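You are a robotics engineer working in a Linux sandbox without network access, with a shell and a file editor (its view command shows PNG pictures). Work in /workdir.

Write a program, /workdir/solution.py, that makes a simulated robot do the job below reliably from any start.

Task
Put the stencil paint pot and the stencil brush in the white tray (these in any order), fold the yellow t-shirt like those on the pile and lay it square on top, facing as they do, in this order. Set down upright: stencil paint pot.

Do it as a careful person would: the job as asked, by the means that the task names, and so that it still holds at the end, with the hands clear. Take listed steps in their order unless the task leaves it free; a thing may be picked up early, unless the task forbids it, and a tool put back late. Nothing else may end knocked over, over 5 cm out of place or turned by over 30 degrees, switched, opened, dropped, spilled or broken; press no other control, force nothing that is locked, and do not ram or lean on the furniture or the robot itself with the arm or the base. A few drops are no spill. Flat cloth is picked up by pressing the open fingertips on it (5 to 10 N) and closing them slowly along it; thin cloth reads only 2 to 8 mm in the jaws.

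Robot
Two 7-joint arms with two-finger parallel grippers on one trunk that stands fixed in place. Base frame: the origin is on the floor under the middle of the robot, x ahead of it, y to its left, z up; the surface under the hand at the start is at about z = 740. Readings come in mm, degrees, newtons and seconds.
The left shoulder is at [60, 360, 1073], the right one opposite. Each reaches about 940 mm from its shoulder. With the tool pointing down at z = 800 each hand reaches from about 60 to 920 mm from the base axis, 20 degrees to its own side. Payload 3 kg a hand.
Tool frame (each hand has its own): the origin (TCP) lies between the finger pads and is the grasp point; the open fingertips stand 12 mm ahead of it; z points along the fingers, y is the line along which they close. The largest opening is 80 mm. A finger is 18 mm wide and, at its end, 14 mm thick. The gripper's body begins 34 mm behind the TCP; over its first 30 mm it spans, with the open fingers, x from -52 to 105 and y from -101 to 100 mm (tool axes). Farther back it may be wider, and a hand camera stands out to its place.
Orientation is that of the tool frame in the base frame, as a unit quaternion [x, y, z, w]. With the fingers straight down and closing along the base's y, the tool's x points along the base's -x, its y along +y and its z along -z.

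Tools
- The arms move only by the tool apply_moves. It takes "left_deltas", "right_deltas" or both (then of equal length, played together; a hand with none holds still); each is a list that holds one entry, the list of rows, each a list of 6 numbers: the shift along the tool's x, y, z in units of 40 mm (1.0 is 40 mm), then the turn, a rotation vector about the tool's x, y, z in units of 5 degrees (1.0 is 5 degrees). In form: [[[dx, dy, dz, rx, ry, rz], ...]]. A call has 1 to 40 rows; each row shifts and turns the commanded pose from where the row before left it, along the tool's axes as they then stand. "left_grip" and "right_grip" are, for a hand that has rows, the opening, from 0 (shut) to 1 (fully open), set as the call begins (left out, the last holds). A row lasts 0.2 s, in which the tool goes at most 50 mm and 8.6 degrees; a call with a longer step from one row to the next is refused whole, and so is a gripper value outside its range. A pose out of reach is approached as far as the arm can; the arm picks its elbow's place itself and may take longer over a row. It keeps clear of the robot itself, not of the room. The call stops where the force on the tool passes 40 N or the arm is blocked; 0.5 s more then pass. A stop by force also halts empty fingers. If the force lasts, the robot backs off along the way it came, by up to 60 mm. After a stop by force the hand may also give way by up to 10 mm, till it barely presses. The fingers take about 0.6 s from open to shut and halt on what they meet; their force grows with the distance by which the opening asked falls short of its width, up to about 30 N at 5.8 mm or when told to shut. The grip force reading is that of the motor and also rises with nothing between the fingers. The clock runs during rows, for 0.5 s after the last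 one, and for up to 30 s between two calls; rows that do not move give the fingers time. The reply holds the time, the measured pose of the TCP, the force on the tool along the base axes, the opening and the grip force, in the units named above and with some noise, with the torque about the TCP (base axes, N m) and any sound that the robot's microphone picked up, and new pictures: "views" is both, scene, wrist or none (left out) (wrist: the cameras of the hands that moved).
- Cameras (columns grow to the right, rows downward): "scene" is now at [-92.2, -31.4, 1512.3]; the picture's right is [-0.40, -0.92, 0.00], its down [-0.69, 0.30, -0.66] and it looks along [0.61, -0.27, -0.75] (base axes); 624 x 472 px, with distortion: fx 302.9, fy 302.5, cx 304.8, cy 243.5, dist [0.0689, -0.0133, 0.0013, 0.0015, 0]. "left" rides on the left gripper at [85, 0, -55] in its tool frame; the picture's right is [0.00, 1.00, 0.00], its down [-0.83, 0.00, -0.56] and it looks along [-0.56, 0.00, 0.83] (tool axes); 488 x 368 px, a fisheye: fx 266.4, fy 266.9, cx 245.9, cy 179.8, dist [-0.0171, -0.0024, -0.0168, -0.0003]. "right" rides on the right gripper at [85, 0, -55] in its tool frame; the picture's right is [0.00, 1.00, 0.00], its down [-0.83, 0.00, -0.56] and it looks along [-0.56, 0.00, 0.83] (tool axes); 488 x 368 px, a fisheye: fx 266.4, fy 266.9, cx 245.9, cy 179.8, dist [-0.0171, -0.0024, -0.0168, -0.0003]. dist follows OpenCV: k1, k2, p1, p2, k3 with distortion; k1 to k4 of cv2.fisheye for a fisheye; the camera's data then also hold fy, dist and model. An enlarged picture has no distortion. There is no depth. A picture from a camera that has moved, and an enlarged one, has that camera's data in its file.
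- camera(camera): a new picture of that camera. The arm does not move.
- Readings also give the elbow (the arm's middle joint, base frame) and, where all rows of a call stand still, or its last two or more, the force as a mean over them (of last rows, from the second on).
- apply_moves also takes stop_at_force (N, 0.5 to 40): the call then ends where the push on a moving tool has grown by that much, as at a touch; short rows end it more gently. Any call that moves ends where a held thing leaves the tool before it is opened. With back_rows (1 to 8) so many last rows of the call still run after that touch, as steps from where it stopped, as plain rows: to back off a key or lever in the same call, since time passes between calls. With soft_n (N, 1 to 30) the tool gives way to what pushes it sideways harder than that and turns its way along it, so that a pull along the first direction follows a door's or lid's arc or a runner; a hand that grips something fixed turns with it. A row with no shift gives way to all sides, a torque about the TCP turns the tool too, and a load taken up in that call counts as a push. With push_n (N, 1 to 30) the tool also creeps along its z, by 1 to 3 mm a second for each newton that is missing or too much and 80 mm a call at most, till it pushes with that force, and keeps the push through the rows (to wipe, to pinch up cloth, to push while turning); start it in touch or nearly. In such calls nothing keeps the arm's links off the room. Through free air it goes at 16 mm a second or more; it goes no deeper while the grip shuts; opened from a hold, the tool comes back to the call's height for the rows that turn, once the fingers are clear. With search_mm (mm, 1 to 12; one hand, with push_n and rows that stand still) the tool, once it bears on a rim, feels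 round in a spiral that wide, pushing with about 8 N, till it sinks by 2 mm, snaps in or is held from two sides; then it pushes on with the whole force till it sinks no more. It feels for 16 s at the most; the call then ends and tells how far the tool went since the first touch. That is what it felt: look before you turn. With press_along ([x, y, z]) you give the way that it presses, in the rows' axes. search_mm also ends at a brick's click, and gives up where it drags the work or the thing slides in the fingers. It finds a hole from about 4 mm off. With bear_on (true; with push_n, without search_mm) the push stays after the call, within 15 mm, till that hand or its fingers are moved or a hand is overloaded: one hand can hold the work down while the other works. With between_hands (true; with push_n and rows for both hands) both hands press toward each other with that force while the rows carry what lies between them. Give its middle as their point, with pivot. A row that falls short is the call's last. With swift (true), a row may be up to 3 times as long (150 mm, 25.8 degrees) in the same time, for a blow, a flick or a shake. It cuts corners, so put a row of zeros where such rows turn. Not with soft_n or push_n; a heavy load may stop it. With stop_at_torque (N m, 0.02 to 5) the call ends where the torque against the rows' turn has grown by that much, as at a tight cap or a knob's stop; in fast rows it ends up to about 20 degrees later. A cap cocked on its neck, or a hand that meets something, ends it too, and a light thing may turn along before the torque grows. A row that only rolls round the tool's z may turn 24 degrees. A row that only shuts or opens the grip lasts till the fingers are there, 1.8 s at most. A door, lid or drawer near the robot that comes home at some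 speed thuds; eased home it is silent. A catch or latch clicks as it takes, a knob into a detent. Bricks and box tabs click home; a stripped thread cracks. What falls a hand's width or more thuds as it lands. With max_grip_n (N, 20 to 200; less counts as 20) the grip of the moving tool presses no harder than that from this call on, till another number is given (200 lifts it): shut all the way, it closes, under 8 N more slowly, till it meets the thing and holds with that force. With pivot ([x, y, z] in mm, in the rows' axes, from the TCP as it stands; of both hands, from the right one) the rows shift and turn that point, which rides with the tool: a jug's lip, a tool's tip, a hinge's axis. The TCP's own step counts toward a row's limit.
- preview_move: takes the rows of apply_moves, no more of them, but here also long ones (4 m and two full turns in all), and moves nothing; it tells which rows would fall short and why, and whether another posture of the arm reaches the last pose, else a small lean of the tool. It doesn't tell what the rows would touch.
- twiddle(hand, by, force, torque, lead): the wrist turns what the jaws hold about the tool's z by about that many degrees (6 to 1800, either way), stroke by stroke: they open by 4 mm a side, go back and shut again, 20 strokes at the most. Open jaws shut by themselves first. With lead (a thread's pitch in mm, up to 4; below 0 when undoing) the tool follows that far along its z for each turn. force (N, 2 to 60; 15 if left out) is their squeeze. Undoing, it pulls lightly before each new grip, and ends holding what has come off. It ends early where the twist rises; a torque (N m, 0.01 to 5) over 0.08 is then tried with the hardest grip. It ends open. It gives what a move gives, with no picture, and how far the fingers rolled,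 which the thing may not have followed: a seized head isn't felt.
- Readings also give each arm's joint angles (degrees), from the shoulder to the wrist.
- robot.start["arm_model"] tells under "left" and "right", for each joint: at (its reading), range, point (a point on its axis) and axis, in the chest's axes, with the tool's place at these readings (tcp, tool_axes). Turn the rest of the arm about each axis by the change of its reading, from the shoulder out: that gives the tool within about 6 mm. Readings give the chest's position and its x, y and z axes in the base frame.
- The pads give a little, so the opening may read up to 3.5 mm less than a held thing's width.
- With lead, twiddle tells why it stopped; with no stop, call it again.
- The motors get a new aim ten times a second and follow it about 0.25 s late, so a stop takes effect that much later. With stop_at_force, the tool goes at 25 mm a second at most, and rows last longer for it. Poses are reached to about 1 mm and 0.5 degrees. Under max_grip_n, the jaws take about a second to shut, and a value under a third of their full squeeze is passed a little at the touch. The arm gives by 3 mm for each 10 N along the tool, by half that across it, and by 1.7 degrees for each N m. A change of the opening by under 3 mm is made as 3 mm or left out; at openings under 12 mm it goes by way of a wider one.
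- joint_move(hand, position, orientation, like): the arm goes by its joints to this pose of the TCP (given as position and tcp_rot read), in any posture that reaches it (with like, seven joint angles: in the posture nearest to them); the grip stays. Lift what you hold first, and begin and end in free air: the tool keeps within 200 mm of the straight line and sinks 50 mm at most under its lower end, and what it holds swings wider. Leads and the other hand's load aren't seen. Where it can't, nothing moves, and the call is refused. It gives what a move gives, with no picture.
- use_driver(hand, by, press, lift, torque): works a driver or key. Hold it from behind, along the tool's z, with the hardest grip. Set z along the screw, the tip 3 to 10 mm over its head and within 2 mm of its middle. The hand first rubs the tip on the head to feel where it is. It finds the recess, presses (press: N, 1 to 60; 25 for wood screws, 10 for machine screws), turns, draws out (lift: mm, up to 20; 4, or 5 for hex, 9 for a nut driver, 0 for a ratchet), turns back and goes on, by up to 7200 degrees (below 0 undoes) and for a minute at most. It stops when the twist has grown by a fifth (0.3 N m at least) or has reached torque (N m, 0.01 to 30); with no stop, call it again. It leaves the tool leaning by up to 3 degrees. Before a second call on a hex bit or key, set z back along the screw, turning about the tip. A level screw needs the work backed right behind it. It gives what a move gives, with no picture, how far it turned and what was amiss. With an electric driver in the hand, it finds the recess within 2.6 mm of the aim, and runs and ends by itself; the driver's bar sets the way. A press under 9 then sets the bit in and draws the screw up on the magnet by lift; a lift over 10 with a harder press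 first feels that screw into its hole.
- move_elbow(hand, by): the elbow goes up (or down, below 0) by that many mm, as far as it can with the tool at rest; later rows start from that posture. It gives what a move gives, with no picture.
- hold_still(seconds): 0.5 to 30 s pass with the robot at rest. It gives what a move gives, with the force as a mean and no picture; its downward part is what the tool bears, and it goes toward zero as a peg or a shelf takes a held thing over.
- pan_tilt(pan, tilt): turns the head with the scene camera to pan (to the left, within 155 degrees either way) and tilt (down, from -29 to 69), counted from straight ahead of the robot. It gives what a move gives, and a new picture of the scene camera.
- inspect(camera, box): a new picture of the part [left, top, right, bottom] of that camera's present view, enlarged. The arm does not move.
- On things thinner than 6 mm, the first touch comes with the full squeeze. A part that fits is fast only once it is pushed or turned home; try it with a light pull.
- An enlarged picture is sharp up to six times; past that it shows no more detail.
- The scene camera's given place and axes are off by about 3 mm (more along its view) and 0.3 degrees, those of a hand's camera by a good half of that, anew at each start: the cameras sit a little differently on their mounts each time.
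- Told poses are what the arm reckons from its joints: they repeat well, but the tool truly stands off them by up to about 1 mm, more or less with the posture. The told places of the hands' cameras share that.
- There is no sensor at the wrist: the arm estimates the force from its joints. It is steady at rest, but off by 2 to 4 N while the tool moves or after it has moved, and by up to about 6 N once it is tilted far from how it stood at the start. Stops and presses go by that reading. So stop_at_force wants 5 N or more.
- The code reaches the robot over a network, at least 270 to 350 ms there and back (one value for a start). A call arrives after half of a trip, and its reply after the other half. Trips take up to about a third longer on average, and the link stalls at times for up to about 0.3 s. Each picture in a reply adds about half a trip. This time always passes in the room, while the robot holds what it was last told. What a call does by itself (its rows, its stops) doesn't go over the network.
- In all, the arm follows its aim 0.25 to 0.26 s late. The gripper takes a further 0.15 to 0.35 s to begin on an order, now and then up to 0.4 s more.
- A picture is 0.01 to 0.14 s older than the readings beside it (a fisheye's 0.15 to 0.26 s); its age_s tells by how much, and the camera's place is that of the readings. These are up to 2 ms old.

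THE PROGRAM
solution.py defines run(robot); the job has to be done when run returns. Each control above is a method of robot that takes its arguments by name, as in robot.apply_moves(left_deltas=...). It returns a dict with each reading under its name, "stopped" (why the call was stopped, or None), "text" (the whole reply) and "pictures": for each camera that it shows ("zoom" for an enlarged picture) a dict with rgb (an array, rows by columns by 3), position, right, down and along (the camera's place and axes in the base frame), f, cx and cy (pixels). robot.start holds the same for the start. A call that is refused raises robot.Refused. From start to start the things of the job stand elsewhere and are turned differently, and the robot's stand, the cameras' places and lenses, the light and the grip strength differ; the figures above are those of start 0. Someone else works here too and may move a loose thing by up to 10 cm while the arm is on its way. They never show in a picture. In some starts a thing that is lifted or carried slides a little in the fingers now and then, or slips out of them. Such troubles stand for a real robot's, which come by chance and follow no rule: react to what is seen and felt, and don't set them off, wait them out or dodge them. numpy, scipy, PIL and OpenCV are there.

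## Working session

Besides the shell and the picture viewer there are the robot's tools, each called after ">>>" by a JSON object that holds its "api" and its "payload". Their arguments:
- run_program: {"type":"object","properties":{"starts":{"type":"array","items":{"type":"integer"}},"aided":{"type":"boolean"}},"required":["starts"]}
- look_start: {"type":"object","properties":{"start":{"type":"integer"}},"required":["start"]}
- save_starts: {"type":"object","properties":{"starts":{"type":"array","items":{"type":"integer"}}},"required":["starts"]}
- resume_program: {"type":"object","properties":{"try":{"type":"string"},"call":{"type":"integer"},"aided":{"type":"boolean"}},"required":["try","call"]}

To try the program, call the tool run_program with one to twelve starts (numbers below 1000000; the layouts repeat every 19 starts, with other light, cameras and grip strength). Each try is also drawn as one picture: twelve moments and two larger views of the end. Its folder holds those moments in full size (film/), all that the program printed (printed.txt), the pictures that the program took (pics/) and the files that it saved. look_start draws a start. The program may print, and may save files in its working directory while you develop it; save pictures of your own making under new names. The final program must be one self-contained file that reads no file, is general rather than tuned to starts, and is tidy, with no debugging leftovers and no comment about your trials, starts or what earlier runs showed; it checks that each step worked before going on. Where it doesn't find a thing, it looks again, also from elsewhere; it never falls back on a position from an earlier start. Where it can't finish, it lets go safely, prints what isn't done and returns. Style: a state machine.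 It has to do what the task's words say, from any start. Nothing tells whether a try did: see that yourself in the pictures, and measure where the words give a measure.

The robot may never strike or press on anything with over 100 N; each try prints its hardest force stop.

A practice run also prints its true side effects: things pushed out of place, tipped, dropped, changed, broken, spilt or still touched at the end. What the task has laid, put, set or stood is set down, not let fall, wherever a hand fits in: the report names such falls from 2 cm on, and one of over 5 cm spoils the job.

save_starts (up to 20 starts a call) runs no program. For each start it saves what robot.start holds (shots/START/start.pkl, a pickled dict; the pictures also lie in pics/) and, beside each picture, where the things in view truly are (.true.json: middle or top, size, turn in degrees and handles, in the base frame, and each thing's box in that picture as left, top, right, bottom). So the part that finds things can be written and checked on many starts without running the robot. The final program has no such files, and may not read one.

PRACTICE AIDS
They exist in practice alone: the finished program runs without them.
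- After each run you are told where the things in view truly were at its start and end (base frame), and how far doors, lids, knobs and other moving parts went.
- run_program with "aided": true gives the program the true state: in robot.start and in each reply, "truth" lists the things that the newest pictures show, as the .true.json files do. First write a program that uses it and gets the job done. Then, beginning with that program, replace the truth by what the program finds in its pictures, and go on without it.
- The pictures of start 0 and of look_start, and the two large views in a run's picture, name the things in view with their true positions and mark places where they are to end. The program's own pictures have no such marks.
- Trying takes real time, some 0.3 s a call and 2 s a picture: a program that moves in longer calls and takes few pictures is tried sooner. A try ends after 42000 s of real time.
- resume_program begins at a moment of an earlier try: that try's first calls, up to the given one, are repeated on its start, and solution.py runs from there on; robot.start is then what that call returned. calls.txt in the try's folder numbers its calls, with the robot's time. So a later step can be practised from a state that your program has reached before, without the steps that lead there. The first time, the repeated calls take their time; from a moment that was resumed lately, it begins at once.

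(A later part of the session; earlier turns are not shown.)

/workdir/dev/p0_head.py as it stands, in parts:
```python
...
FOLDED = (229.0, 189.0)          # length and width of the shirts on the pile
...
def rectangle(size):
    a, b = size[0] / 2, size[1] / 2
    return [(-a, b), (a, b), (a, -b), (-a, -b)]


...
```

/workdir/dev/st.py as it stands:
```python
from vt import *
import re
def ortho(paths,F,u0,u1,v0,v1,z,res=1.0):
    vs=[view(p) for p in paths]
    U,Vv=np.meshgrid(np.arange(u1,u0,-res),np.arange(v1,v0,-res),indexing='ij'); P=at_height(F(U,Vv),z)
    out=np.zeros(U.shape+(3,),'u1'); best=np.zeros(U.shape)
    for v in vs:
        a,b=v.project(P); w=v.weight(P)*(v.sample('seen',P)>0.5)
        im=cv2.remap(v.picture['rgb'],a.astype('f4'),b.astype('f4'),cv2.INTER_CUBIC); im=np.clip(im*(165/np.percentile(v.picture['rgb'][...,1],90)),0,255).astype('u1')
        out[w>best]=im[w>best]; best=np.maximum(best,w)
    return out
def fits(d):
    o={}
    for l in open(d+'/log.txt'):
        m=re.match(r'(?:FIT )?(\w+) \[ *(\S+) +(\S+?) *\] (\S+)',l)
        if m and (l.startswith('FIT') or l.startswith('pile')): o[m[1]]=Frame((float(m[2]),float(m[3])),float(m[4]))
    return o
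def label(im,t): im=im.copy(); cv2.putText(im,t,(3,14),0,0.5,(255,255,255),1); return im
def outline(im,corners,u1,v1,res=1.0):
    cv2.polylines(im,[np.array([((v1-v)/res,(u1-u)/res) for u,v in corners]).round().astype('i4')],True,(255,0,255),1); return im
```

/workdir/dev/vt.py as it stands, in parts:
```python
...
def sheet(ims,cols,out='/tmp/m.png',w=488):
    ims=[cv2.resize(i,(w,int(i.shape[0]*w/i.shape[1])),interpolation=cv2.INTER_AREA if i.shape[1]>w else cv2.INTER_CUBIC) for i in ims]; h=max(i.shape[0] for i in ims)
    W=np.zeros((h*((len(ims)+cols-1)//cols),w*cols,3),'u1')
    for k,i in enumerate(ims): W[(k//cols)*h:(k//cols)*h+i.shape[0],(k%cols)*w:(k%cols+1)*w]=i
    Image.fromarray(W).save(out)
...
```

```bash
cd /workdir/dev; for d in ../runs/029_start*; do echo "${d: -3} $(grep -E '^STEER' $d/log.txt | cut -c7-) | slid $(grep -E '^SLID' $d/log.txt | cut -c6- | tr '\n' ' ')| $(grep -E '^COLLAR' $d/log.txt) | $(grep -B1 'FIT package' $d/log.txt | grep -o '\[[^]]*\] agree' | head -1) $(grep '^   fit' $d/log.txt | tail -1 | cut -d'[' -f3)"; grep -E '^NECK (pre|end)' $d/log.txt | sed 's/hand.*centre/centre/'; done | cut -c1-170; rm -f /tmp/m.png; cat > t46.py <<'EOF'
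from st import *
import sys
ims=[]
for d in sorted(glob.glob(f'/workdir/runs/{sys.argv[1]}_*')):
    F=fits(d)['pile']; P=sorted(glob.glob(d+'/pics/*_right.png')); k=int(d.split('start')[-1])
    for p,n in zip(P[-3:],('laid','pat','wipe') if k%2 else ('laid','wipe','pat')):
        ims.append(label(outline(ortho([p],F,-165,165,-150,150,800,res=1.0),rectangle(FOLDED),165,150),f'{k} {n}'))
sheet(ims,9,w=190)
EOF
python3 t46.py 029
```

```text
188 turn -14.5 askew 1.6 aside 17.2 high True | slid -4.0 -3.0 -1.0 | COLLAR [105.  -7.] 0.4 | [] agree 224.7 184.4] agree 1.00
NECK pre_wipe centre [-9.4 -3.3] neck [115.4   3.8] 782.0 top 828.0
NECK pre_pat centre [-10.   -5.2] neck [113.   -0.7] 783.0 top 813.0
189 turn -14.5 askew 1.6 aside 17.1 high True | slid 5.0 18.0 21.5 1.0 | COLLAR [102.  -1.] 0.6 | [] agree 227.3 188.3] agree 1.00
NECK pre_pat centre [-15.8  -2.1] neck [106.3  -6. ] 783.0 top 818.0
NECK pre_wipe centre [-16.8  -2.1] neck [104.2  -4.1] 783.0 top 813.0
NECK end centre [-16.8  -2.1] neck [104.2  -4.1] 783.0 top 813.0
190 turn None askew 1.9 aside -1.1 high False | slid -4.5 -3.0 -2.0 | COLLAR [90.  8.] 0.6 | [] agree 222.  186.8] agree 1.00
NECK pre_wipe centre [-22.7  -3.2] neck [94.3 -2.7] 783.0 top 831.0
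NECK pre_pat centre [-23.1  -2.2] neck [93.3 -3.1] 783.0 top 819.0
NECK end centre [-23.1  -2.2] neck [93.3 -3.1] 783.0 top 816.0
191 turn -5.5 askew 1.6 aside 3.5 high False | slid -1.0 0.0 1.0 | COLLAR [108.  26.] 0.4 | [] agree 225.7 195.1] agree 0.99
NECK pre_pat centre [-12.2   0.1] neck [109.2  10.7] 783.0 top 814.0
NECK pre_wipe centre [-12.2   0.1] neck [109.2  10.7] 783.0 top 814.0
192 turn -7.0 askew 1.6 aside 5.8 high True | slid -2.0 -1.0 0.0 | COLLAR [114.   8.] 0.5 | [] agree 225.6 191.4] agree 0.99
NECK pre_wipe centre [-5.8  0.1] neck [114.5  -0.7] 779.0 top 816.0
NECK pre_pat centre [-5.8  0.1] neck [114.5  -0.7] 779.0 top 815.0
NECK end centre [-5.8  0.1] neck [114.2   0.3] 779.0 top 814.0
193 turn None askew 10.4 aside -25.7 high True | slid -1.0 0.0 -1.0 | COLLAR [ 60. -46.] 0.5 | [] agree 222.8 181.7] agree 1.00
NECK pre_pat centre [-24.9   4.1] neck [89.7 13.8] 783.0 top 840.0
NECK pre_wipe centre [-25.9   3. ] neck [89.7 13.8] 783.0 top 824.0
194 turn -17.5 askew 1.5 aside 21.8 high False | slid 11.0 1.0 1.0 1.0 | COLLAR [112.5   3.5] 0.6 | [] agree 226.8 195.1] agree 0.96
NECK pre_wipe centre [-3.8 -2.2] neck [117.    3.8] 778.0 top 814.0
NECK pre_pat centre [-3.8 -2.2] neck [117.    3.8] 779.0 top 813.0
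NECK end centre [-4.7 -1.7] neck [116.6   5.1] 780.0 top 812.0
195 turn -10.0 askew 1.6 aside 10.2 high False | slid -4.5 -2.0 -1.0 | COLLAR [ 67.5 -49. ] 0.6 | [] agree 226.5 187.6] agree 0.97
NECK pre_pat centre [-9.8 -2.9] neck [110.6  -3.8] 782.0 top 820.0
NECK pre_wipe centre [-9.8 -2.9] neck [110.6  -3.8] 782.0 top 814.0
196 turn None askew 8.1 aside -18.9 high True | slid -1.0 0.0 1.0 | COLLAR [117.  26.] 0.4 | [] agree 225.7 190.8] agree 0.95
NECK pre_wipe centre [-4.8  4.4] neck [116.   19.6] 771.0 top 813.0
NECK pre_pat centre [-4.8  4.4] neck [116.   19.6] 771.0 top 812.0
197 turn -2.5 askew 1.6 aside -0.8 high True | slid -4.0 -3.0 -2.0 | COLLAR [127.5  21.5] 0.4 | [] agree 230. 188.] agree 1.00
NECK pre_pat centre [ 4.2 -2. ] neck [117.8  10.2] 770.0 top 817.0
NECK pre_wipe centre [ 3.2 -1.8] neck [117.8  10.2] 771.0 top 816.0
198 turn -11.5 askew 1.6 aside 12.6 high False | slid -6.0 -5.0 -4.0 | COLLAR [105.    9.5] 0.6 | [] agree 224.5 195.4] agree 0.96
NECK pre_wipe centre [-9.  -1.5] neck [115.3   2.5] 781.0 top 815.0
NECK pre_pat centre [-9.  -1.5] neck [115.3   2.5] 782.0 top 814.0
NECK end centre [-9.9 -1.6] neck [113.2   3.3] 782.0 top 814.0
199 turn -8.5 askew 1.5 aside 8.4 high False | slid 2.0 16.0 1.0 2.0 | COLLAR [111.  17.] 0.6 | [] agree 225.5 189.5] agree 0.99
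NECK pre_pat centre [-11.6   7.5] neck [109.3  19. ] 781.0 top 816.0
NECK pre_wipe centre [-11.6   7.5] neck [108.5  19.5] 781.0 top 811.0
NECK end centre [-11.6   7.5] neck [108.5  19.5] 781.0 top 811.0
```

View /tmp/m.png

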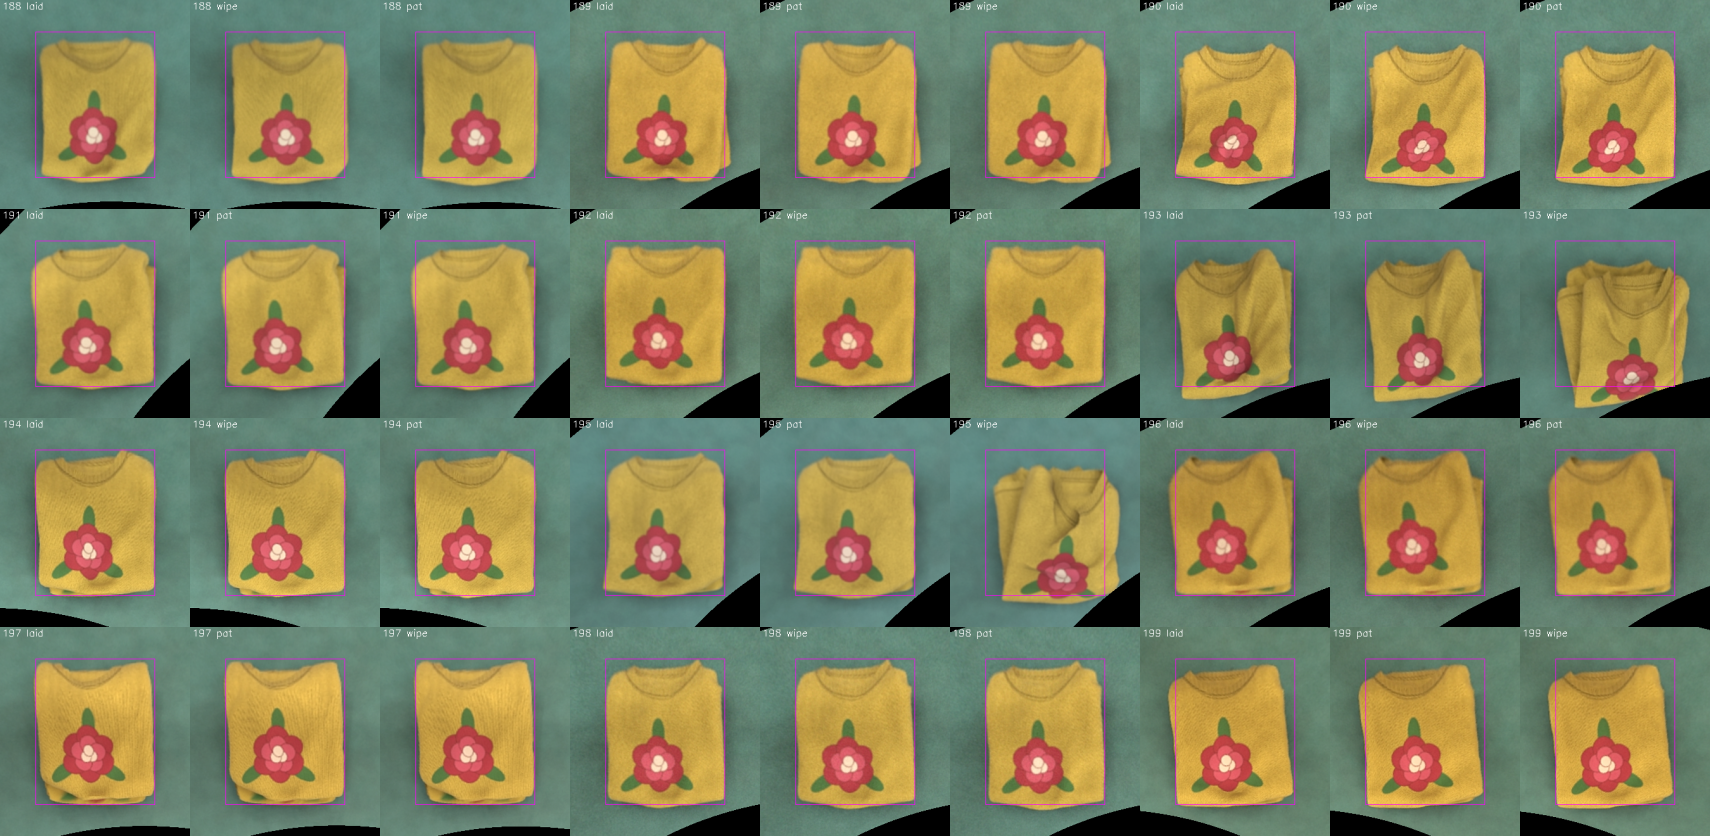

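```bash
cd /workdir; ls dev | head -100; wc -l dev/p*.py; cat dev/build.sh; cat dev/p0_head.py dev/p1_arms.py
```

```text
build.sh
e1.py
e10.py
e2.py
e3.py
e4.py
e5.py
e6.py
e7.py
e8.py
e9.py
h_items.py
h_tip.py
h_tip2.py
kin.py
lay.py
lg.sh
lib0.py
lib1.py
mk.sh
mock.py
mont.py
old
oview.py
p0_head.py
p1_arms.py
p2_see.py
p3_find.py
p4_fold.py
p5_job.py
plan0.py
reach.py
rep.py
st.py
sum.sh
t1.py
t10.py
t11.py
t12.py
t13.py
t14.py
t15.py
t16.py
t17.py
t18.py
t19.py
t2.py
t20.py
t21.py
t22.py
t23.py
t24.py
t25.py
t26.py
t27.py
t28.py
t29.py
t3.py
t30.py
t31.py
t32.py
t33.py
t34.py
t35.py
t36.py
t37.py
t38.py
t39.py
t4.py
t40.py
t41.py
t42.py
t43.py
t44.py
t45.py
t46.py
t5.py
t6.py
t7.py
t8.py
t9.py
tow0.py
vis0.py
vt.py
w_log.py
x1.py
x2.py
x3.py
x4.py
x_air.py
  130 dev/p0_head.py
  151 dev/p1_arms.py
  153 dev/p2_see.py
  250 dev/p3_find.py
  206 dev/p4_fold.py
  557 dev/p5_job.py
   28 dev/plan0.py
 1475 total
#!/bin/bash
cd /workdir/dev; cat p0_head.py p1_arms.py p2_see.py p3_find.py p4_fold.py p5_job.py "$@" > ../solution.py
"""Put the paint pot and the brush in the tray, fold the t-shirt and lay it on the pile.

The shirt is lifted along one fold line and laid down on its face, which folds that side in.
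The other side and then the hem are folded over it. The right hand takes the folded shirt by its
lower edge, turns it over and draws it onto the pile from the far side, so that the collar ends there.
Lengths are in mm, angles in degrees, forces in N; places are in the base frame.
"""
import copy
import itertools

import cv2
import numpy as np
from scipy import ndimage, optimize
from scipy.spatial.transform import Rotation

TABLE = 740.0
OPEN = 80.0
HANDS = ('left', 'right')

# The flat shirt: u runs from the hem to the collar, v to the left. One half, from the hem round.
SHIRT_HALF = [(0, 166), (260, 167), (250, 205), (340, 259), (400, 160), (435, 72), (448, 54), (433, 0)]
SHIRT_LENGTH = 448.0
FOLDED = (229.0, 189.0)          # length and width of the shirts on the pile
PILE_TOP = TABLE + 42
TRAY = (150.0, 130.0)
TRAY_RIM = TABLE + 40
TRAY_FLOOR = TABLE + 4


class Trouble(Exception):
    """The job cannot go on."""


class Setback(Exception):
    """A step went wrong; the hands let go, and it is begun again with a fresh look."""


# ---------------------------------------------------------------- geometry

def vec(*values):
    return np.array(values, float)


def heading(angle):
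    return vec(np.cos(np.radians(angle)), np.sin(np.radians(angle)))


def bearing(v):
    return float(np.degrees(np.arctan2(v[1], v[0])))


def unit(v):
    return v / max(length(v), 1e-9)


def wrap(angle, period=360):
    return (angle + period / 2) % period - period / 2


def length(v):
    return np.linalg.norm(v, axis=-1)


def at_height(xy, z):
    xy = np.asarray(xy, float)
    return np.concatenate([xy, np.full(xy.shape[:-1] + (1,), z)], -1)


class Frame:
    """Axes on the table: u along the angle, v to the left of it."""

    def __init__(self, origin, angle):
        self.origin, self.angle = np.array(origin, float), float(angle)
        self.u, self.v = heading(angle), heading(angle + 90)

    def __call__(self, u, v):
        return self.origin + np.multiply.outer(u, self.u) + np.multiply.outer(v, self.v)

    def place(self, uv):
        return self(*np.moveaxis(np.asarray(uv, float), -1, 0))

    def local(self, xy):
        return (np.asarray(xy, float) - self.origin) @ np.array([self.u, self.v]).T

    def moved(self, u, v, turn=0.0):
        return Frame(self(u, v), self.angle + turn)

    def toward(self, other, share):
        return Frame(self.origin + share * (other.origin - self.origin),
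                     self.angle + share * wrap(other.angle - self.angle))

    def near(self, other, distance, turn, period=360):
        return length(other.origin - self.origin) < distance and abs(wrap(other.angle - self.angle, period)) < turn


def mirrored(half):
    return [(u, -v) for u, v in reversed(half)]


def rectangle(size):
    a, b = size[0] / 2, size[1] / 2
    return [(-a, b), (a, b), (a, -b), (-a, -b)]


def rounded(size, cut=7):
    a, b = size[0] / 2, size[1] / 2
    half = [(-a, b - cut), (cut - a, b), (a - cut, b), (a, b - cut)]
    return half + mirrored(half)


def along_outline(corners, counts=None, spacing=10.0):
    """Points on a clockwise outline, their outward normals, and how many lie on each side."""
    starts = np.asarray(corners, float)
    sides = np.roll(starts, -1, 0) - starts
    if counts is None:
        counts = np.maximum(1, length(sides) // spacing).astype(int)
    side = np.repeat(np.arange(len(starts)), counts)
    share = np.concatenate([(np.arange(n) + 0.5) / n for n in counts])
    normals = sides[:, ::-1] * (-1, 1) / np.maximum(length(sides), 1e-6)[:, None]
    return starts[side] + share[:, None] * sides[side], normals[side], counts


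def box_distance(frame, size, xy):
    """How far points lie outside a rectangle (below 0: inside it)."""
    beyond = np.abs(frame.local(xy)) - np.asarray(size) / 2
    return length(np.maximum(beyond, 0)) + np.minimum(beyond.max(-1), 0)


SHIRT = SHIRT_HALF + mirrored(SHIRT_HALF[:-1])


# ---------------------------------------------------------------- arms

FINGERS_DOWN = np.diag([-1.0, 1.0, -1.0])
UPPER_ARM, FOREARM, HAND_LENGTH, WRIST_OFFSET = 326.6, 392.7, 207.0, 88.0
LONGEST_STRETCH, LEAST_WRIST_BEND = 704.0, 5.0


def pose(xy, z, yaw=0.0, lean=(0.0, 0.0)):
    """A hand's pose: the TCP, the yaw, and how far the fingers point away from straight down.

    The fingers close across the yaw's direction, and the hand's camera looks along it.
    """
    return vec(xy[0], xy[1], z, yaw, lean[0], lean[1])


def raised(p, dz):
    return p + vec(0, 0, dz, 0, 0, 0)


def lean_matrix(lean):
    return Rotation.from_rotvec(np.radians([lean[1], -lean[0], 0])).as_matrix()


def tool_axes(p):
    return lean_matrix(p[4:]) @ Rotation.from_euler('z', p[3], degrees=True).as_matrix() @ FINGERS_DOWN


def row_between(a, b):
    axes = tool_axes(a)
    turn = Rotation.from_matrix(axes.T @ tool_axes(b)).as_rotvec()
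    return np.r_[axes.T @ (b[:3] - a[:3]) / 40, np.degrees(turn) / 5]


class Arms:
    """Moves the hands through poses and keeps the newest readings."""

    def __init__(self, robot):
        self.robot = robot
        self.state = dict(robot.start)
        chest = np.array(self.state['chest position'])
        self.shoulder = {h: chest + self.state['arm_model'][h]['point'][0] for h in HANDS}
        self.pressed_in = {h: np.zeros(3) for h in HANDS}

    def call(self, name, **arguments):
        reply = getattr(self.robot, name)(**arguments)
        self.state.update(reply)
        return reply

    def gap(self, hand):
        return self.state[hand + '_finger_gap']

    def radius(self, hand, xy):
        return length(np.asarray(xy) - self.shoulder[hand][:2])

    def outward(self, hand, xy):
        return unit(xy - self.shoulder[hand][:2])

    def pose(self, hand):
        position = np.array(self.state[hand + '_position'], float)
        axes = Rotation.from_quat(self.state[hand + '_tcp_rot']).as_matrix()
        fingers = axes[:, 2]
        sideways = max(length(fingers[:2]), 1e-9)
        lean = fingers[:2] / sideways * np.degrees(np.arctan2(sideways, -fingers[2]))
        yaw = bearing((lean_matrix(lean).T @ axes @ FINGERS_DOWN)[:, 0])
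        middle = self.easiest_yaw(hand, position[:2])
        return np.r_[position, middle + wrap(yaw - middle), lean]

    def easiest_yaw(self, hand, xy):
        """The yaw in the middle of the last joint's range."""
        return bearing(self.outward(hand, xy)) + (45 if hand == 'right' else -45)

    def within_reach(self, hand, p):
        """The pose, leant just enough that the arm is not stretched nor its wrist straight."""
        outward = self.outward(hand, p[:2])
        extra = np.arange(-40, 60, 0.25)
        lean = np.radians(p[4:] @ outward + extra)
        r = self.radius(hand, p[:2]) - HAND_LENGTH * np.sin(lean) - WRIST_OFFSET * np.cos(lean)
        z = p[2] - self.shoulder[hand][2] + HAND_LENGTH * np.cos(lean) - WRIST_OFFSET * np.sin(lean)
        stretch = np.hypot(r, z)
        cosine = (FOREARM ** 2 + stretch ** 2 - UPPER_ARM ** 2) / (2 * FOREARM * stretch)
        bend = np.degrees(np.arctan2(z, r) - np.arccos(np.clip(cosine, -1, 1)) - lean) + 78
        fault = np.maximum(stretch - LONGEST_STRETCH, 0) + np.maximum(LEAST_WRIST_BEND - bend, 0)
        return p + np.r_[0, 0, 0, 0, outward * extra[np.argmin(10 * fault + np.abs(extra))]]

    def steps(self, start, end, step):
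        """Poses, one for each row, that take the hands straight from one waypoint to the next."""
        count = max(1, *(int(np.ceil(length(end[h][:3] - start[h][:3]) / step)) for h in end))
        while True:
            steps = [{h: self.within_reach(h, start[h] + share * (end[h] - start[h])) for h in end}
                     for share in np.arange(1, count + 1) / count]
            turn = max(5 * length(row_between(a[h], b[h])[3:]) for a, b in zip([start] + steps, steps) for h in end)
            if turn <= 8.0 or count > 200:
                return steps
            count = max(count + 1, int(count * min(turn / 8.0, 1.5)))

    def ahead(self, waypoints):
        """The waypoints that remain after the one nearest to the hands, at least the last."""
        nearest = np.argmin([sum(length(self.pose(h)[:3] - p[:3]) for h, p in w.items()) for w in waypoints])
        return waypoints[nearest + 1:] or waypoints[-1:]

    def move(self, *waypoints, step=45.0, grip=None, views='none', tries=3, **options):
        """Go through waypoints, each a dict of poses by hand. The grip is the opening in mm."""
        hands = list(waypoints[0])
        path = [{h: self.pose(h) + np.r_[self.pressed_in[h], 0, 0, 0] for h in hands}]
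        for waypoint in waypoints:
            path += self.steps(path[-1], {h: self.within_reach(h, waypoint[h]) for h in hands}, step)
        if views != 'none':     # pictures are older than the readings, so the hands come to rest first
            path += path[-1:] * 2
        goal = path[-1]
        while True:
            rows = {h: [row_between(a[h], b[h]).tolist() for a, b in zip(path, path[1:41])] for h in hands}
            path = path[40:]
            reply = self.play(rows, grip, views='none' if len(path) > 1 else views, **options)
            if reply['stopped'] or len(path) <= 1:
                break
        if reply['stopped'] or max(length(self.pose(h)[:3] - goal[h][:3]) for h in hands) < 25:
            return reply
        if tries == 1:
            raise Setback('a hand fell short of its pose')
        return self.move(*self.ahead(waypoints), step=step, grip=grip, views=views, tries=tries - 1, **options)

    def stay(self, hands, rows=1, grip=None, **options):
        return self.play({h: [[0.0] * 6] * rows for h in hands}, grip, **options)

    def play(self, rows, grip, **options):
        for h in rows:
            options[h + '_deltas'] = [rows[h]]
            if grip is not None:
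                options[h + '_grip'] = grip / OPEN
        reply = self.call('apply_moves', **options)
        for h in rows:      # the arm gives 0.3 mm for each newton that it pushes with
            self.pressed_in[h] = tool_axes(self.pose(h))[:, 2] * 0.3 * options.get('push_n', 0)
        if reply['stopped'] and 'left the tool' not in reply['stopped'] and 'stop_at_force' not in options:
            raise Setback('the arm was ' + reply['stopped'])
        return reply

    def untwist(self, hand):
        """In free air, bring an elbow that has wandered to the side back over the hand's way out."""
        joints = self.state[hand + '_joint angles']
        if abs(joints[2]) < 25:
            return
        p = self.pose(hand)
        side = 1 if hand == 'right' else -1
        way = bearing(self.outward(hand, p[:2]))
        like = [side * way, joints[1], 0.0, joints[3], 0.0, joints[5], side * float(way - p[3])]
        try:
            self.call('joint_move', hand=hand, position=p[:3].tolist(),
                      orientation=list(self.state[hand + '_tcp_rot']), like=like)
        except self.robot.Refused:
            pass
```

```bash
cd /workdir; cat dev/p2_see.py dev/p3_find.py
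```

```text
# ---------------------------------------------------------------- pictures

def convex_cover(mask):
    points = cv2.findNonZero(cv2.erode(mask.astype('u1'), np.ones((5, 5))))
    cover = np.zeros(mask.shape, 'u1')
    return (cover if points is None else cv2.fillConvexPoly(cover, cv2.convexHull(points), 1)) > 0


class View:
    """A picture sorted by colour. Colours count relative to the table's, which takes out the light."""

    def __init__(self, picture, on_hand=False):
        self.picture = picture
        self.position = np.array(picture['position'], float)
        rgb = np.log(cv2.GaussianBlur(picture['rgb'].astype('f4'), (0, 0), 0.7) + 4)
        tone = np.dstack([rgb[..., 0] - rgb[..., 1], rgb[..., 2] - rgb[..., 1], rgb[..., 1]])
        rows, columns = np.indices(tone.shape[:2])
        self.clear = np.ones(tone.shape[:2], bool)
        if on_hand:         # leave out the dark corners and the fingers
            self.clear = (np.hypot(columns - picture['cx'], rows - picture['cy']) < 0.97 * picture['f']) \
                & (rows < picture['cy'] + 0.22 * picture['f'])
        teal = self.clear & (tone[..., 0] < -0.17) & (tone[..., 1] > -0.3)
        reference = np.median(tone[teal], 0) if teal.sum() > 300 else vec(-0.3, -0.1, np.median(rgb[..., 1]))
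        red, blue, light = np.moveaxis(tone - reference, -1, 0)
        masks = dict(
            table=(red < 0.24) & (blue > -0.3) & (red - blue < 0.5) & (red < 0.14 - blue),
            yellow=(blue < -0.27) & (red > 0.2) & (red < 0.85),
            red=(red >= 0.85) | (red + 2 * np.minimum(blue, 0) > 0.58),
            wood=(red > 0.36) & (red < 0.85) & (blue < -0.12) & (red > -1.1 * blue),
            white=(red > 0.2) & (red < 0.55) & (np.abs(blue) < 0.12) & (light > -0.5))
        masks['wood'] &= convex_cover(masks['table'] & self.clear)     # the room has wood in it too
        masks['cloth'] = masks['yellow'] | masks['red']
        masks['seen'] = self.clear
        masks['light'] = light
        self.masks = {name: (mask * self.clear).astype('f4') for name, mask in masks.items()}

    def project(self, points):
        """The column and row at which points show; far outside the picture where they don't."""
        p = self.picture
        x, y, z = ((points - self.position) @ np.asarray(p[axis]) for axis in ('right', 'down', 'along'))
        k = p.get('dist', np.zeros(5))
        if p.get('model') == 'fisheye':
            r = np.hypot(x, y) + 1e-9
            t = np.arctan2(r, z)
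            scale = t * np.polyval([k[3], k[2], k[1], k[0], 1], t * t) / r
            a, b, ahead = x * scale, y * scale, t < 1.2
        else:
            x, y = x / np.maximum(z, 1), y / np.maximum(z, 1)
            r2 = x * x + y * y
            scale = np.polyval([k[4], k[1], k[0], 1], r2)
            a = x * scale + 2 * k[2] * x * y + k[3] * (r2 + 2 * x * x)
            b = y * scale + 2 * k[3] * x * y + k[2] * (r2 + 2 * y * y)
            ahead = (z > 1) & (r2 < 2.5)
        return (np.where(ahead, p['cx'] + p['f'] * a, -999), np.where(ahead, p['cy'] + p.get('fy', p['f']) * b, -999))

    def sample(self, name, points):
        """How much of a colour shows at each point, from 0 to 1."""
        column, row = self.project(points)
        return ndimage.map_coordinates(self.masks[name], [row, column], order=1)

    def without(self, outline, top):
        """This view less what shows of a thing with that outline, from the table up to its top."""
        hidden = np.zeros(self.clear.shape, 'f4')
        for z in np.linspace(TABLE, top, 12):
            pixels = np.stack(self.project(at_height(along_outline(outline)[0], z)), -1)
            pixels = pixels[pixels[:, 0] > -999].round().astype('i4')
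            if len(pixels) > 2:
                cv2.fillPoly(hidden, [pixels], 1)
        view = copy.copy(self)
        view.masks = {name: mask * (1 - cv2.dilate(hidden, np.ones((5, 5)))) for name, mask in self.masks.items()}
        return view

    def weight(self, points):
        """Near and steep views measure best."""
        d = self.position - points
        return d[..., 2] / length(d) * 400 / np.maximum(length(d), 300)


class Map:
    """What some views show of a level plane, as a grid over a frame's axes."""

    def __init__(self, views, frame, u_range, v_range, z, cell=4.0):
        self.frame, self.cell = frame, cell
        self.u, self.v = np.meshgrid(np.arange(*u_range, cell), np.arange(*v_range, cell), indexing='ij')
        self.xy = frame(self.u, self.v)
        self.views, self.points = views, at_height(self.xy, z)

    def __getitem__(self, name):
        """How much of a colour shows in each cell; the better views count more."""
        weights = [view.weight(self.points) ** 3 for view in self.views]
        total = sum(w * view.sample('seen', self.points) for w, view in zip(weights, self.views))
        return sum(w * view.sample(name, self.points) for w, view in zip(weights, self.views)) / (total + 1e-9)

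    def best_place(self, gain, outline, angles, margin=0):
        """The frame in which an outline covers the most gain, and its mean gain there.

        With a margin, gain in a band that wide round the outline counts against it.
        """
        half = int(length(np.asarray(outline, float)).max() / self.cell) + margin + 2
        padded = cv2.copyMakeBorder(gain.astype('f4'), *[half] * 4, cv2.BORDER_CONSTANT, value=0)
        best = (-np.inf, None)
        for angle in angles:
            corners = Frame((0, 0), angle - self.frame.angle).place(outline)[:, ::-1] / self.cell + half
            inside = cv2.fillPoly(np.zeros((2 * half + 1,) * 2, 'f4'), [corners.round().astype('i4')], 1)
            band = cv2.dilate(inside, np.ones((2 * margin + 1,) * 2)) - inside
            score = cv2.matchTemplate(padded, inside - band, cv2.TM_CCORR) / inside.sum()
            where = np.unravel_index(score.argmax(), score.shape)
            if score[where] > best[0]:
                best = (score[where], Frame(self.xy[where], angle))
        return best[1], best[0]


def edge_offsets(view, colour, points, normals, z, reach):
    """How far along each normal a colour gives way to the table, and where that was seen."""
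    steps = np.arange(-reach - 8, reach + 8.5)
    line = at_height(points[:, None] + steps[:, None] * normals[:, None], z)
    inner = ndimage.uniform_filter1d(view.sample(colour, line), 7, axis=1)[:, 4:-12]
    outer = ndimage.uniform_filter1d(view.sample('table', line), 7, axis=1)[:, 12:-4]
    score = inner + outer - 0.1 * np.abs(steps[8:-8]) / reach
    best = score.argmax(1)
    return steps[8:-8][best], (np.minimum(inner, outer)[np.arange(len(best)), best] > 0.55)


class Fit:
    """An outline laid onto the edges that the views show.

    shape(*sizes) gives its corners; the frame and the sizes are adjusted. `agreement` is the share
    of the outline that has an edge within 8 mm.
    """

    def __init__(self, views, colour, z, frame, shape, sizes=(), reaches=(45, 25, 12, 12)):
        x = guess = np.r_[frame.origin, frame.angle, sizes]
        counts = along_outline(shape(*sizes))[2]

        def outline(x):
            return along_outline(Frame(x[:2], x[2]).place(shape(*x[3:])), counts)[:2]

        for reach in reaches:
            points, normals = outline(x)
            found = [edge_offsets(view, colour, points, normals, z, reach) for view in views]
            offsets = np.array([offset for offset, _ in found])
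            weights = np.array([seen * view.weight(at_height(points, z)) for view, (_, seen) in zip(views, found)])

            def misfit(y):
                shift = ((outline(y)[0] - points) * normals).sum(1)
                return np.r_[((shift - offsets) * weights).ravel(), 0.05 * (y - guess)]

            x = optimize.least_squares(misfit, x, loss='cauchy', f_scale=reach / 4, max_nfev=20).x
        self.frame, self.sizes = Frame(x[:2], x[2]), x[3:]
        self.corners = shape(*self.sizes)
        self.agreement = ((weights > 0) & (np.abs(offsets) < 8)).any(0).mean()


# ---------------------------------------------------------------- finding the rigid things

LEFT_HALF = (Frame((0, 0), 0), (260, 980), (-320, 560))


def around(xy, reach):
    return Frame(xy, 0), (-reach, reach), (-reach, reach)


def first_found(results):
    return next((result for result in results if result is not None), None)


class Shape:
    """A rigid thing in one attitude: convex parts in its own frame, each in its colour or not."""

    def __init__(self, colour, parts, upright=True):
        self.colour, self.parts, self.upright = colour, parts, upright
        self.middle = np.concatenate([points for points, _ in parts[2:] or parts]).mean(0)

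    def mask(self, view, frame, floor):
        """Where its colour would show in a picture."""
        parts = [(np.c_[frame.place(p[:, :2]), p[:, 2] + floor], coloured) for p, coloured in self.parts]
        mask = np.zeros(view.clear.shape, 'u1')
        for points, coloured in sorted(parts, key=lambda part: -length(part[0].mean(0) - view.position)):
            pixels = np.stack(view.project(points), -1)
            if pixels.min() > -999:
                cv2.fillConvexPoly(mask, cv2.convexHull((16 * pixels).astype('i4')), int(coloured), shift=4)
        return mask

    def fit(self, view, starts, floor):
        """The frame in which it matches best, the match in pixels, and the match per pixel."""
        gain = 1.3 * view.masks[self.colour] - 0.3 * view.masks['seen'] - 0.7 * view.masks['table']

        def mismatch(x):
            mask = self.mask(view, Frame(x[:2], x[2]), floor)
            return -cv2.mean(gain, mask)[0] * cv2.countNonZero(mask)

        x = min((np.r_[frame.origin, frame.angle] for frame in starts), key=mismatch)
        for stride in (8, 3):
            options = dict(initial_simplex=np.r_[[x], x + stride * np.eye(3)], xatol=0.3, fatol=99)
            x = optimize.minimize(mismatch, x, method='Nelder-Mead', options=options).x
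        frame = Frame(x[:2], x[2])
        return frame, -mismatch(x), cv2.mean(gain, self.mask(view, frame, floor))[0]


class Item:
    """A round thing to put in the tray, given by its radius at some heights and where it has its colour."""

    def __init__(self, name, colour, profile, plain_part, hold, must_stand):
        self.name, self.hold, self.must_stand = name, hold, must_stand
        self.length, self.radius = profile[-1][0], max(r for _, r in profile)
        circle = heading(np.arange(0, 360, 20)).T
        rings = [at_height(r * circle, h) for h, r in profile]
        parts = [(np.r_[a, b], i != plain_part) for i, (a, b) in enumerate(zip(rings, rings[1:]))]
        self.standing = Shape(colour, parts)
        self.lying = Shape(colour, [(p[:, ::-1] + (-self.length / 2, 0, self.radius), c) for p, c in parts], False)


BRUSH = Item('stencil brush', 'wood', [(0, 13.5), (22, 12.5), (38, 11), (54, 9.5), (72, 12.5), (84, 6)],
             plain_part=1, hold=68, must_stand=False)
POT = Item('stencil paint pot', 'red', [(0, 20), (11.5, 20.5), (30.5, 20.5), (52, 21)],
           plain_part=1, hold=42, must_stand=True)
TRAY_SHAPE = Shape('white', [(np.concatenate([at_height(along_outline(rounded(TRAY))[0], z) for z in (0, 40)]), True)])


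class Found:
    """Where an item stands or lies; lying, the frame's u runs from its foot to its top."""

    def __init__(self, item, upright, frame, floor):
        self.item, self.upright, self.frame, self.floor = item, upright, frame, floor
        self.top = floor + (item.length if upright else 2 * item.radius)
        self.hold = floor + (item.hold if upright else max(item.radius + 2, 19))
        self.extent = [0.0] if upright else np.linspace(-1, 1, 5) * (item.length / 2 - 0.7 * item.radius)

    def obstacles(self):
        """Rows of x, y, radius and top that cover it."""
        return np.array([[*self.frame(u, 0), self.item.radius, self.top] for u in self.extent])

    def as_wanted(self, tray):
        return box_distance(tray, TRAY, self.frame.origin) < -12 and (self.upright or not self.item.must_stand)


def without_near_walls(view, tray):
    """The view less the walls that hide what is in the tray."""
    for side, (along, across) in enumerate((TRAY, TRAY[::-1]) * 2):
        wall = tray.moved(0, 0, 90 * side).moved(along / 2 - 2, 0)
        if wall.local(view.position[:2])[0] > 0:
            view = view.without(wall.place(rectangle((5, across))), TRAY_RIM)
    return view


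def find_item(view, item, tray, region):
    """The item at whichever patch of its colour it matches best, standing or lying; or None."""
    level = TABLE + item.length / 2
    plane = Map([view], *region, level, cell=3.0)
    patches, count = ndimage.label(plane[item.standing.colour] > 0.5)
    sizes = np.bincount(patches.ravel())[1:] * plane.cell ** 2
    fits = []
    for patch in [i + 1 for i in np.argsort(-sizes) if 150 < sizes[i] < 9000][:4]:
        ray = np.r_[plane.xy[patches == patch].mean(0), level] - view.position
        for shape, angles in ((item.standing, [0]), (item.lying, range(0, 360, 20))):
            xy = (view.position + ray * (TABLE + shape.middle[2] - view.position[2]) / ray[2])[:2]
            floor = TRAY_FLOOR if box_distance(tray, TRAY, xy) < 0 else TABLE
            starts = [Frame(xy + (dx, dy), angle).moved(-shape.middle[0], 0) for angle in angles
                      for dx, dy in ((0, 0), (7, 0), (-7, 0), (0, 7), (0, -7))]
            frame, match, quality = shape.fit(view if floor == TABLE else without_near_walls(view, tray), starts, floor)
            if quality > 0.3:
                fits.append((match * (1.1 if shape.upright else 1), Found(item, shape.upright, frame, floor)))
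    return max(fits, key=lambda fit: fit[0])[1] if fits else None


def find_tray(view, region):
    plane = Map([view], *region, TRAY_RIM - 10, cell=5.0)
    rough, _ = plane.best_place(plane['white'] - plane['table'], rectangle(TRAY), range(-90, 90, 10), margin=4)
    fits = [TRAY_SHAPE.fit(view, [rough.moved(0, 0, turn)], TABLE) for turn in (0, 90)]
    frame, _, quality = max(fits, key=lambda fit: fit[1])
    return frame if quality > 0.3 else None


def find_table_edge(view):
    """How far ahead the table begins."""
    plane = Map([view], Frame((0, 0), 0), (100, 450), (-200, 330), TABLE, cell=5.0)
    table = plane['table'] > 0.5
    return np.median(plane.u[table.argmax(0), 0][table.any(0)]) if table.any() else None


# ---------------------------------------------------------------- finding the shirts

ROOM = (Frame((0, 0), 0), (200, 1150), (-1100, 500))
PILE_EDGE_Z = PILE_TOP - 20
PRINT_ON_PILE = (-66.0, -3.0)    # the flower, from the middle of a folded shirt
PRINT_ON_SHIRT = (264.0, 0.0)    # the flower, from the hem of the flat shirt


def folded(along, across):
    """Outline of a folded shirt about its middle, with the collar at +u."""
    a, b = along / 2, across / 2
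    half = [(-a, b - 14), (14 - a, b), (a - 24, b), (a, 54), (a - 12, 0)]
    return half + mirrored(half[:-1])


def one_side_folded(at_hem, at_shoulder):
    """Outline of the shirt on its face, with the side at -v folded in."""
    return SHIRT_HALF + [(448, -54), (435, -72), (428, -at_shoulder), (0, -at_hem)]


def both_sides_folded(at_hem, at_shoulder, along):
    top = [(u + along - SHIRT_LENGTH, v) for u, v in [(428, at_shoulder / 2)] + SHIRT_HALF[-3:]]
    return [(0, at_hem / 2)] + top + mirrored(top[:-1]) + [(0, -at_hem / 2)]


def middle_of(views, colour, frame, half_size, z):
    """The middle and the area of a colour within a square."""
    plane = Map(views, frame, (-half_size, half_size), (-half_size, half_size), z, cell=2.0)
    share = plane[colour]
    return (share[..., None] * plane.xy).sum((0, 1)) / (share.sum() + 1e-9), share.sum() * plane.cell ** 2


def find_shirt(views):
    """The frame of the shirt, if it lies flat."""
    plane = Map(views, *ROOM, TABLE + 2, cell=6.0)
    rough, _ = plane.best_place(plane['cloth'] - plane['table'], SHIRT, range(-180, 180, 6))
    fit = Fit(views, 'cloth', TABLE + 2, rough, lambda: SHIRT)
    return fit.frame if fit.agreement > 0.6 else None


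def lies_as(plane, outline):
    """Whether cloth and table show on the right sides of an outline in the plane's frame."""
    contour = np.array(outline, 'f4')
    depth = np.vectorize(lambda u, v: cv2.pointPolygonTest(contour, (u, v), True))(plane.u, plane.v)
    wrong = plane['table'][depth > 8].sum() + plane['yellow'][depth < -8].sum()
    return wrong * plane.cell ** 2 < 700


def find_folded(views, expected):
    """The fit of the folded shirt on the table, near where it is expected; or None."""
    plane = Map(views, *around(expected.origin, 260), TABLE + 14)
    angles = expected.angle + np.arange(-60, 61, 4)
    rough, _ = plane.best_place(plane['cloth'] - plane['table'], folded(*FOLDED), angles, margin=2)
    fit = Fit(views, 'cloth', TABLE + 14, rough, folded, FOLDED, reaches=(25, 12, 12))
    return fit if fit.agreement > 0.55 else None


def spot_pile(views):
    """The rough place of the pile, in views from which the loose shirt is left out."""
    plane = Map(views, *ROOM, PILE_EDGE_Z, cell=8.0)
    frame, score = plane.best_place(plane['cloth'] - plane['table'], rectangle(FOLDED), range(-90, 90, 10), margin=2)
    return frame if score > 0.3 else None


def measure_pile(views, rough):
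    """The frame of the pile's top shirt, with u toward its collar; the print lies at the other end."""
    flower, area = middle_of(views, 'red', rough, 170, PILE_TOP)
    if area < 2000:
        return None
    plane = Map(views, Frame(flower, 0), (-260, 260), (-260, 260), PILE_EDGE_Z)
    gain = plane['cloth'] - plane['table']
    frames = [Frame(flower, angle).moved(*np.negative(PRINT_ON_PILE)) for angle in range(-180, 180, 6)]
    frame = max(frames, key=lambda f: gain[box_distance(f, FOLDED, plane.xy) < 0].sum())
    fit = Fit(views, 'cloth', PILE_EDGE_Z, frame, lambda: folded(*FOLDED), reaches=(25, 12, 12))
    return fit.frame if fit.agreement > 0.55 else None


def find_trailing(view, hand):
    """How far a shirt that is drawn along the hand's u is turned from it, by its collar's end; or None."""
    half = [(-60, 98), (-12, 94), (-2, 66), (10, 52), (-4, 22)]
    points, normals, counts = along_outline(half + mirrored(half), spacing=6)
    points, normals = points[:-counts[-1]], normals[:-counts[-1]]
    guesses = list(itertools.product(np.arange(-40, 21, 1.5), np.arange(130, 200, 3), (-10, -4, 2)))
    ends = [hand.moved(0, 0, 180 + turn).moved(distance, 0, skew) for turn, distance, skew in guesses]
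    inner, outer = (at_height([end.place(points + d * normals) for end in ends], TABLE + 9) for d in (-5, 5))
    score = (view.sample('cloth', inner) * view.sample('table', outer)).mean(1)
    return guesses[score.argmax()][0] if score.max() > 0.42 else None


def pile_slide(view, pile):
    """How far the pile's lower edge has come out of its frame."""
    points = pile(-FOLDED[0] / 2, np.linspace(0, 60, 13))
    offsets, seen = edge_offsets(view, 'cloth', points, np.tile(-pile.u, (len(points), 1)), PILE_TOP - 8, 60)
    return np.median(offsets[seen]) if seen.sum() > 3 else 0.0


def find_collar(view, frame, z):
    """Where the collar's seam shows on a folded shirt, as the place of the neck in its frame; and how clearly."""
    plane = Map([view], frame, (-10, 170), (-130, 130), z, cell=1.5)
    light, yellow = plane['light'], ndimage.minimum_filter(plane['yellow'], 3)
    darker = np.clip(cv2.medianBlur(light.astype('f4'), 5) - light, -0.03, 0.03) * yellow / 0.03
    darker = ndimage.maximum_filter(ndimage.gaussian_filter(darker, 0.7), 2)
    v = np.linspace(-46, 46, 40)
    necks = np.stack(np.meshgrid(np.arange(60, 140, 1.5), np.arange(-70, 70, 1.5)), -1).reshape(-1, 1, 2)
    best = (-1, None)
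    for turn in range(-20, 21, 5):
        for depth in (32, 38, 44):
            seam = necks + Frame((0, 0), turn)(depth * (v / 46) ** 2 - 48, v)
            cells = (seam - (plane.u[0, 0], plane.v[0, 0])) / plane.cell
            score = ndimage.map_coordinates(darker, np.moveaxis(cells, -1, 0), order=1).mean(1)
            best = max(best, (score.max(), tuple(necks[score.argmax(), 0])))
    return vec(*best[1]), best[0]


def lies_square(view, pile):
    """Whether the top shirt has its collar and its print where the pile's are, and hangs over nowhere."""
    neck, clearness = find_collar(view, pile, PILE_TOP + 10)
    flower, area = middle_of([view], 'red', pile, 170, PILE_TOP + 18)
    plane = Map([view], pile, (-220, 220), (-200, 200), PILE_TOP + 5)
    overhang = plane['cloth'][box_distance(pile, FOLDED, plane.xy) > 25].sum() * plane.cell ** 2
    return (clearness > 0.45 and np.abs(neck - (103, 0)).max() < 28 and overhang < 100
            and area > 3500 and np.abs(pile.local(flower) - (-55, 0)).max() < 25)
```

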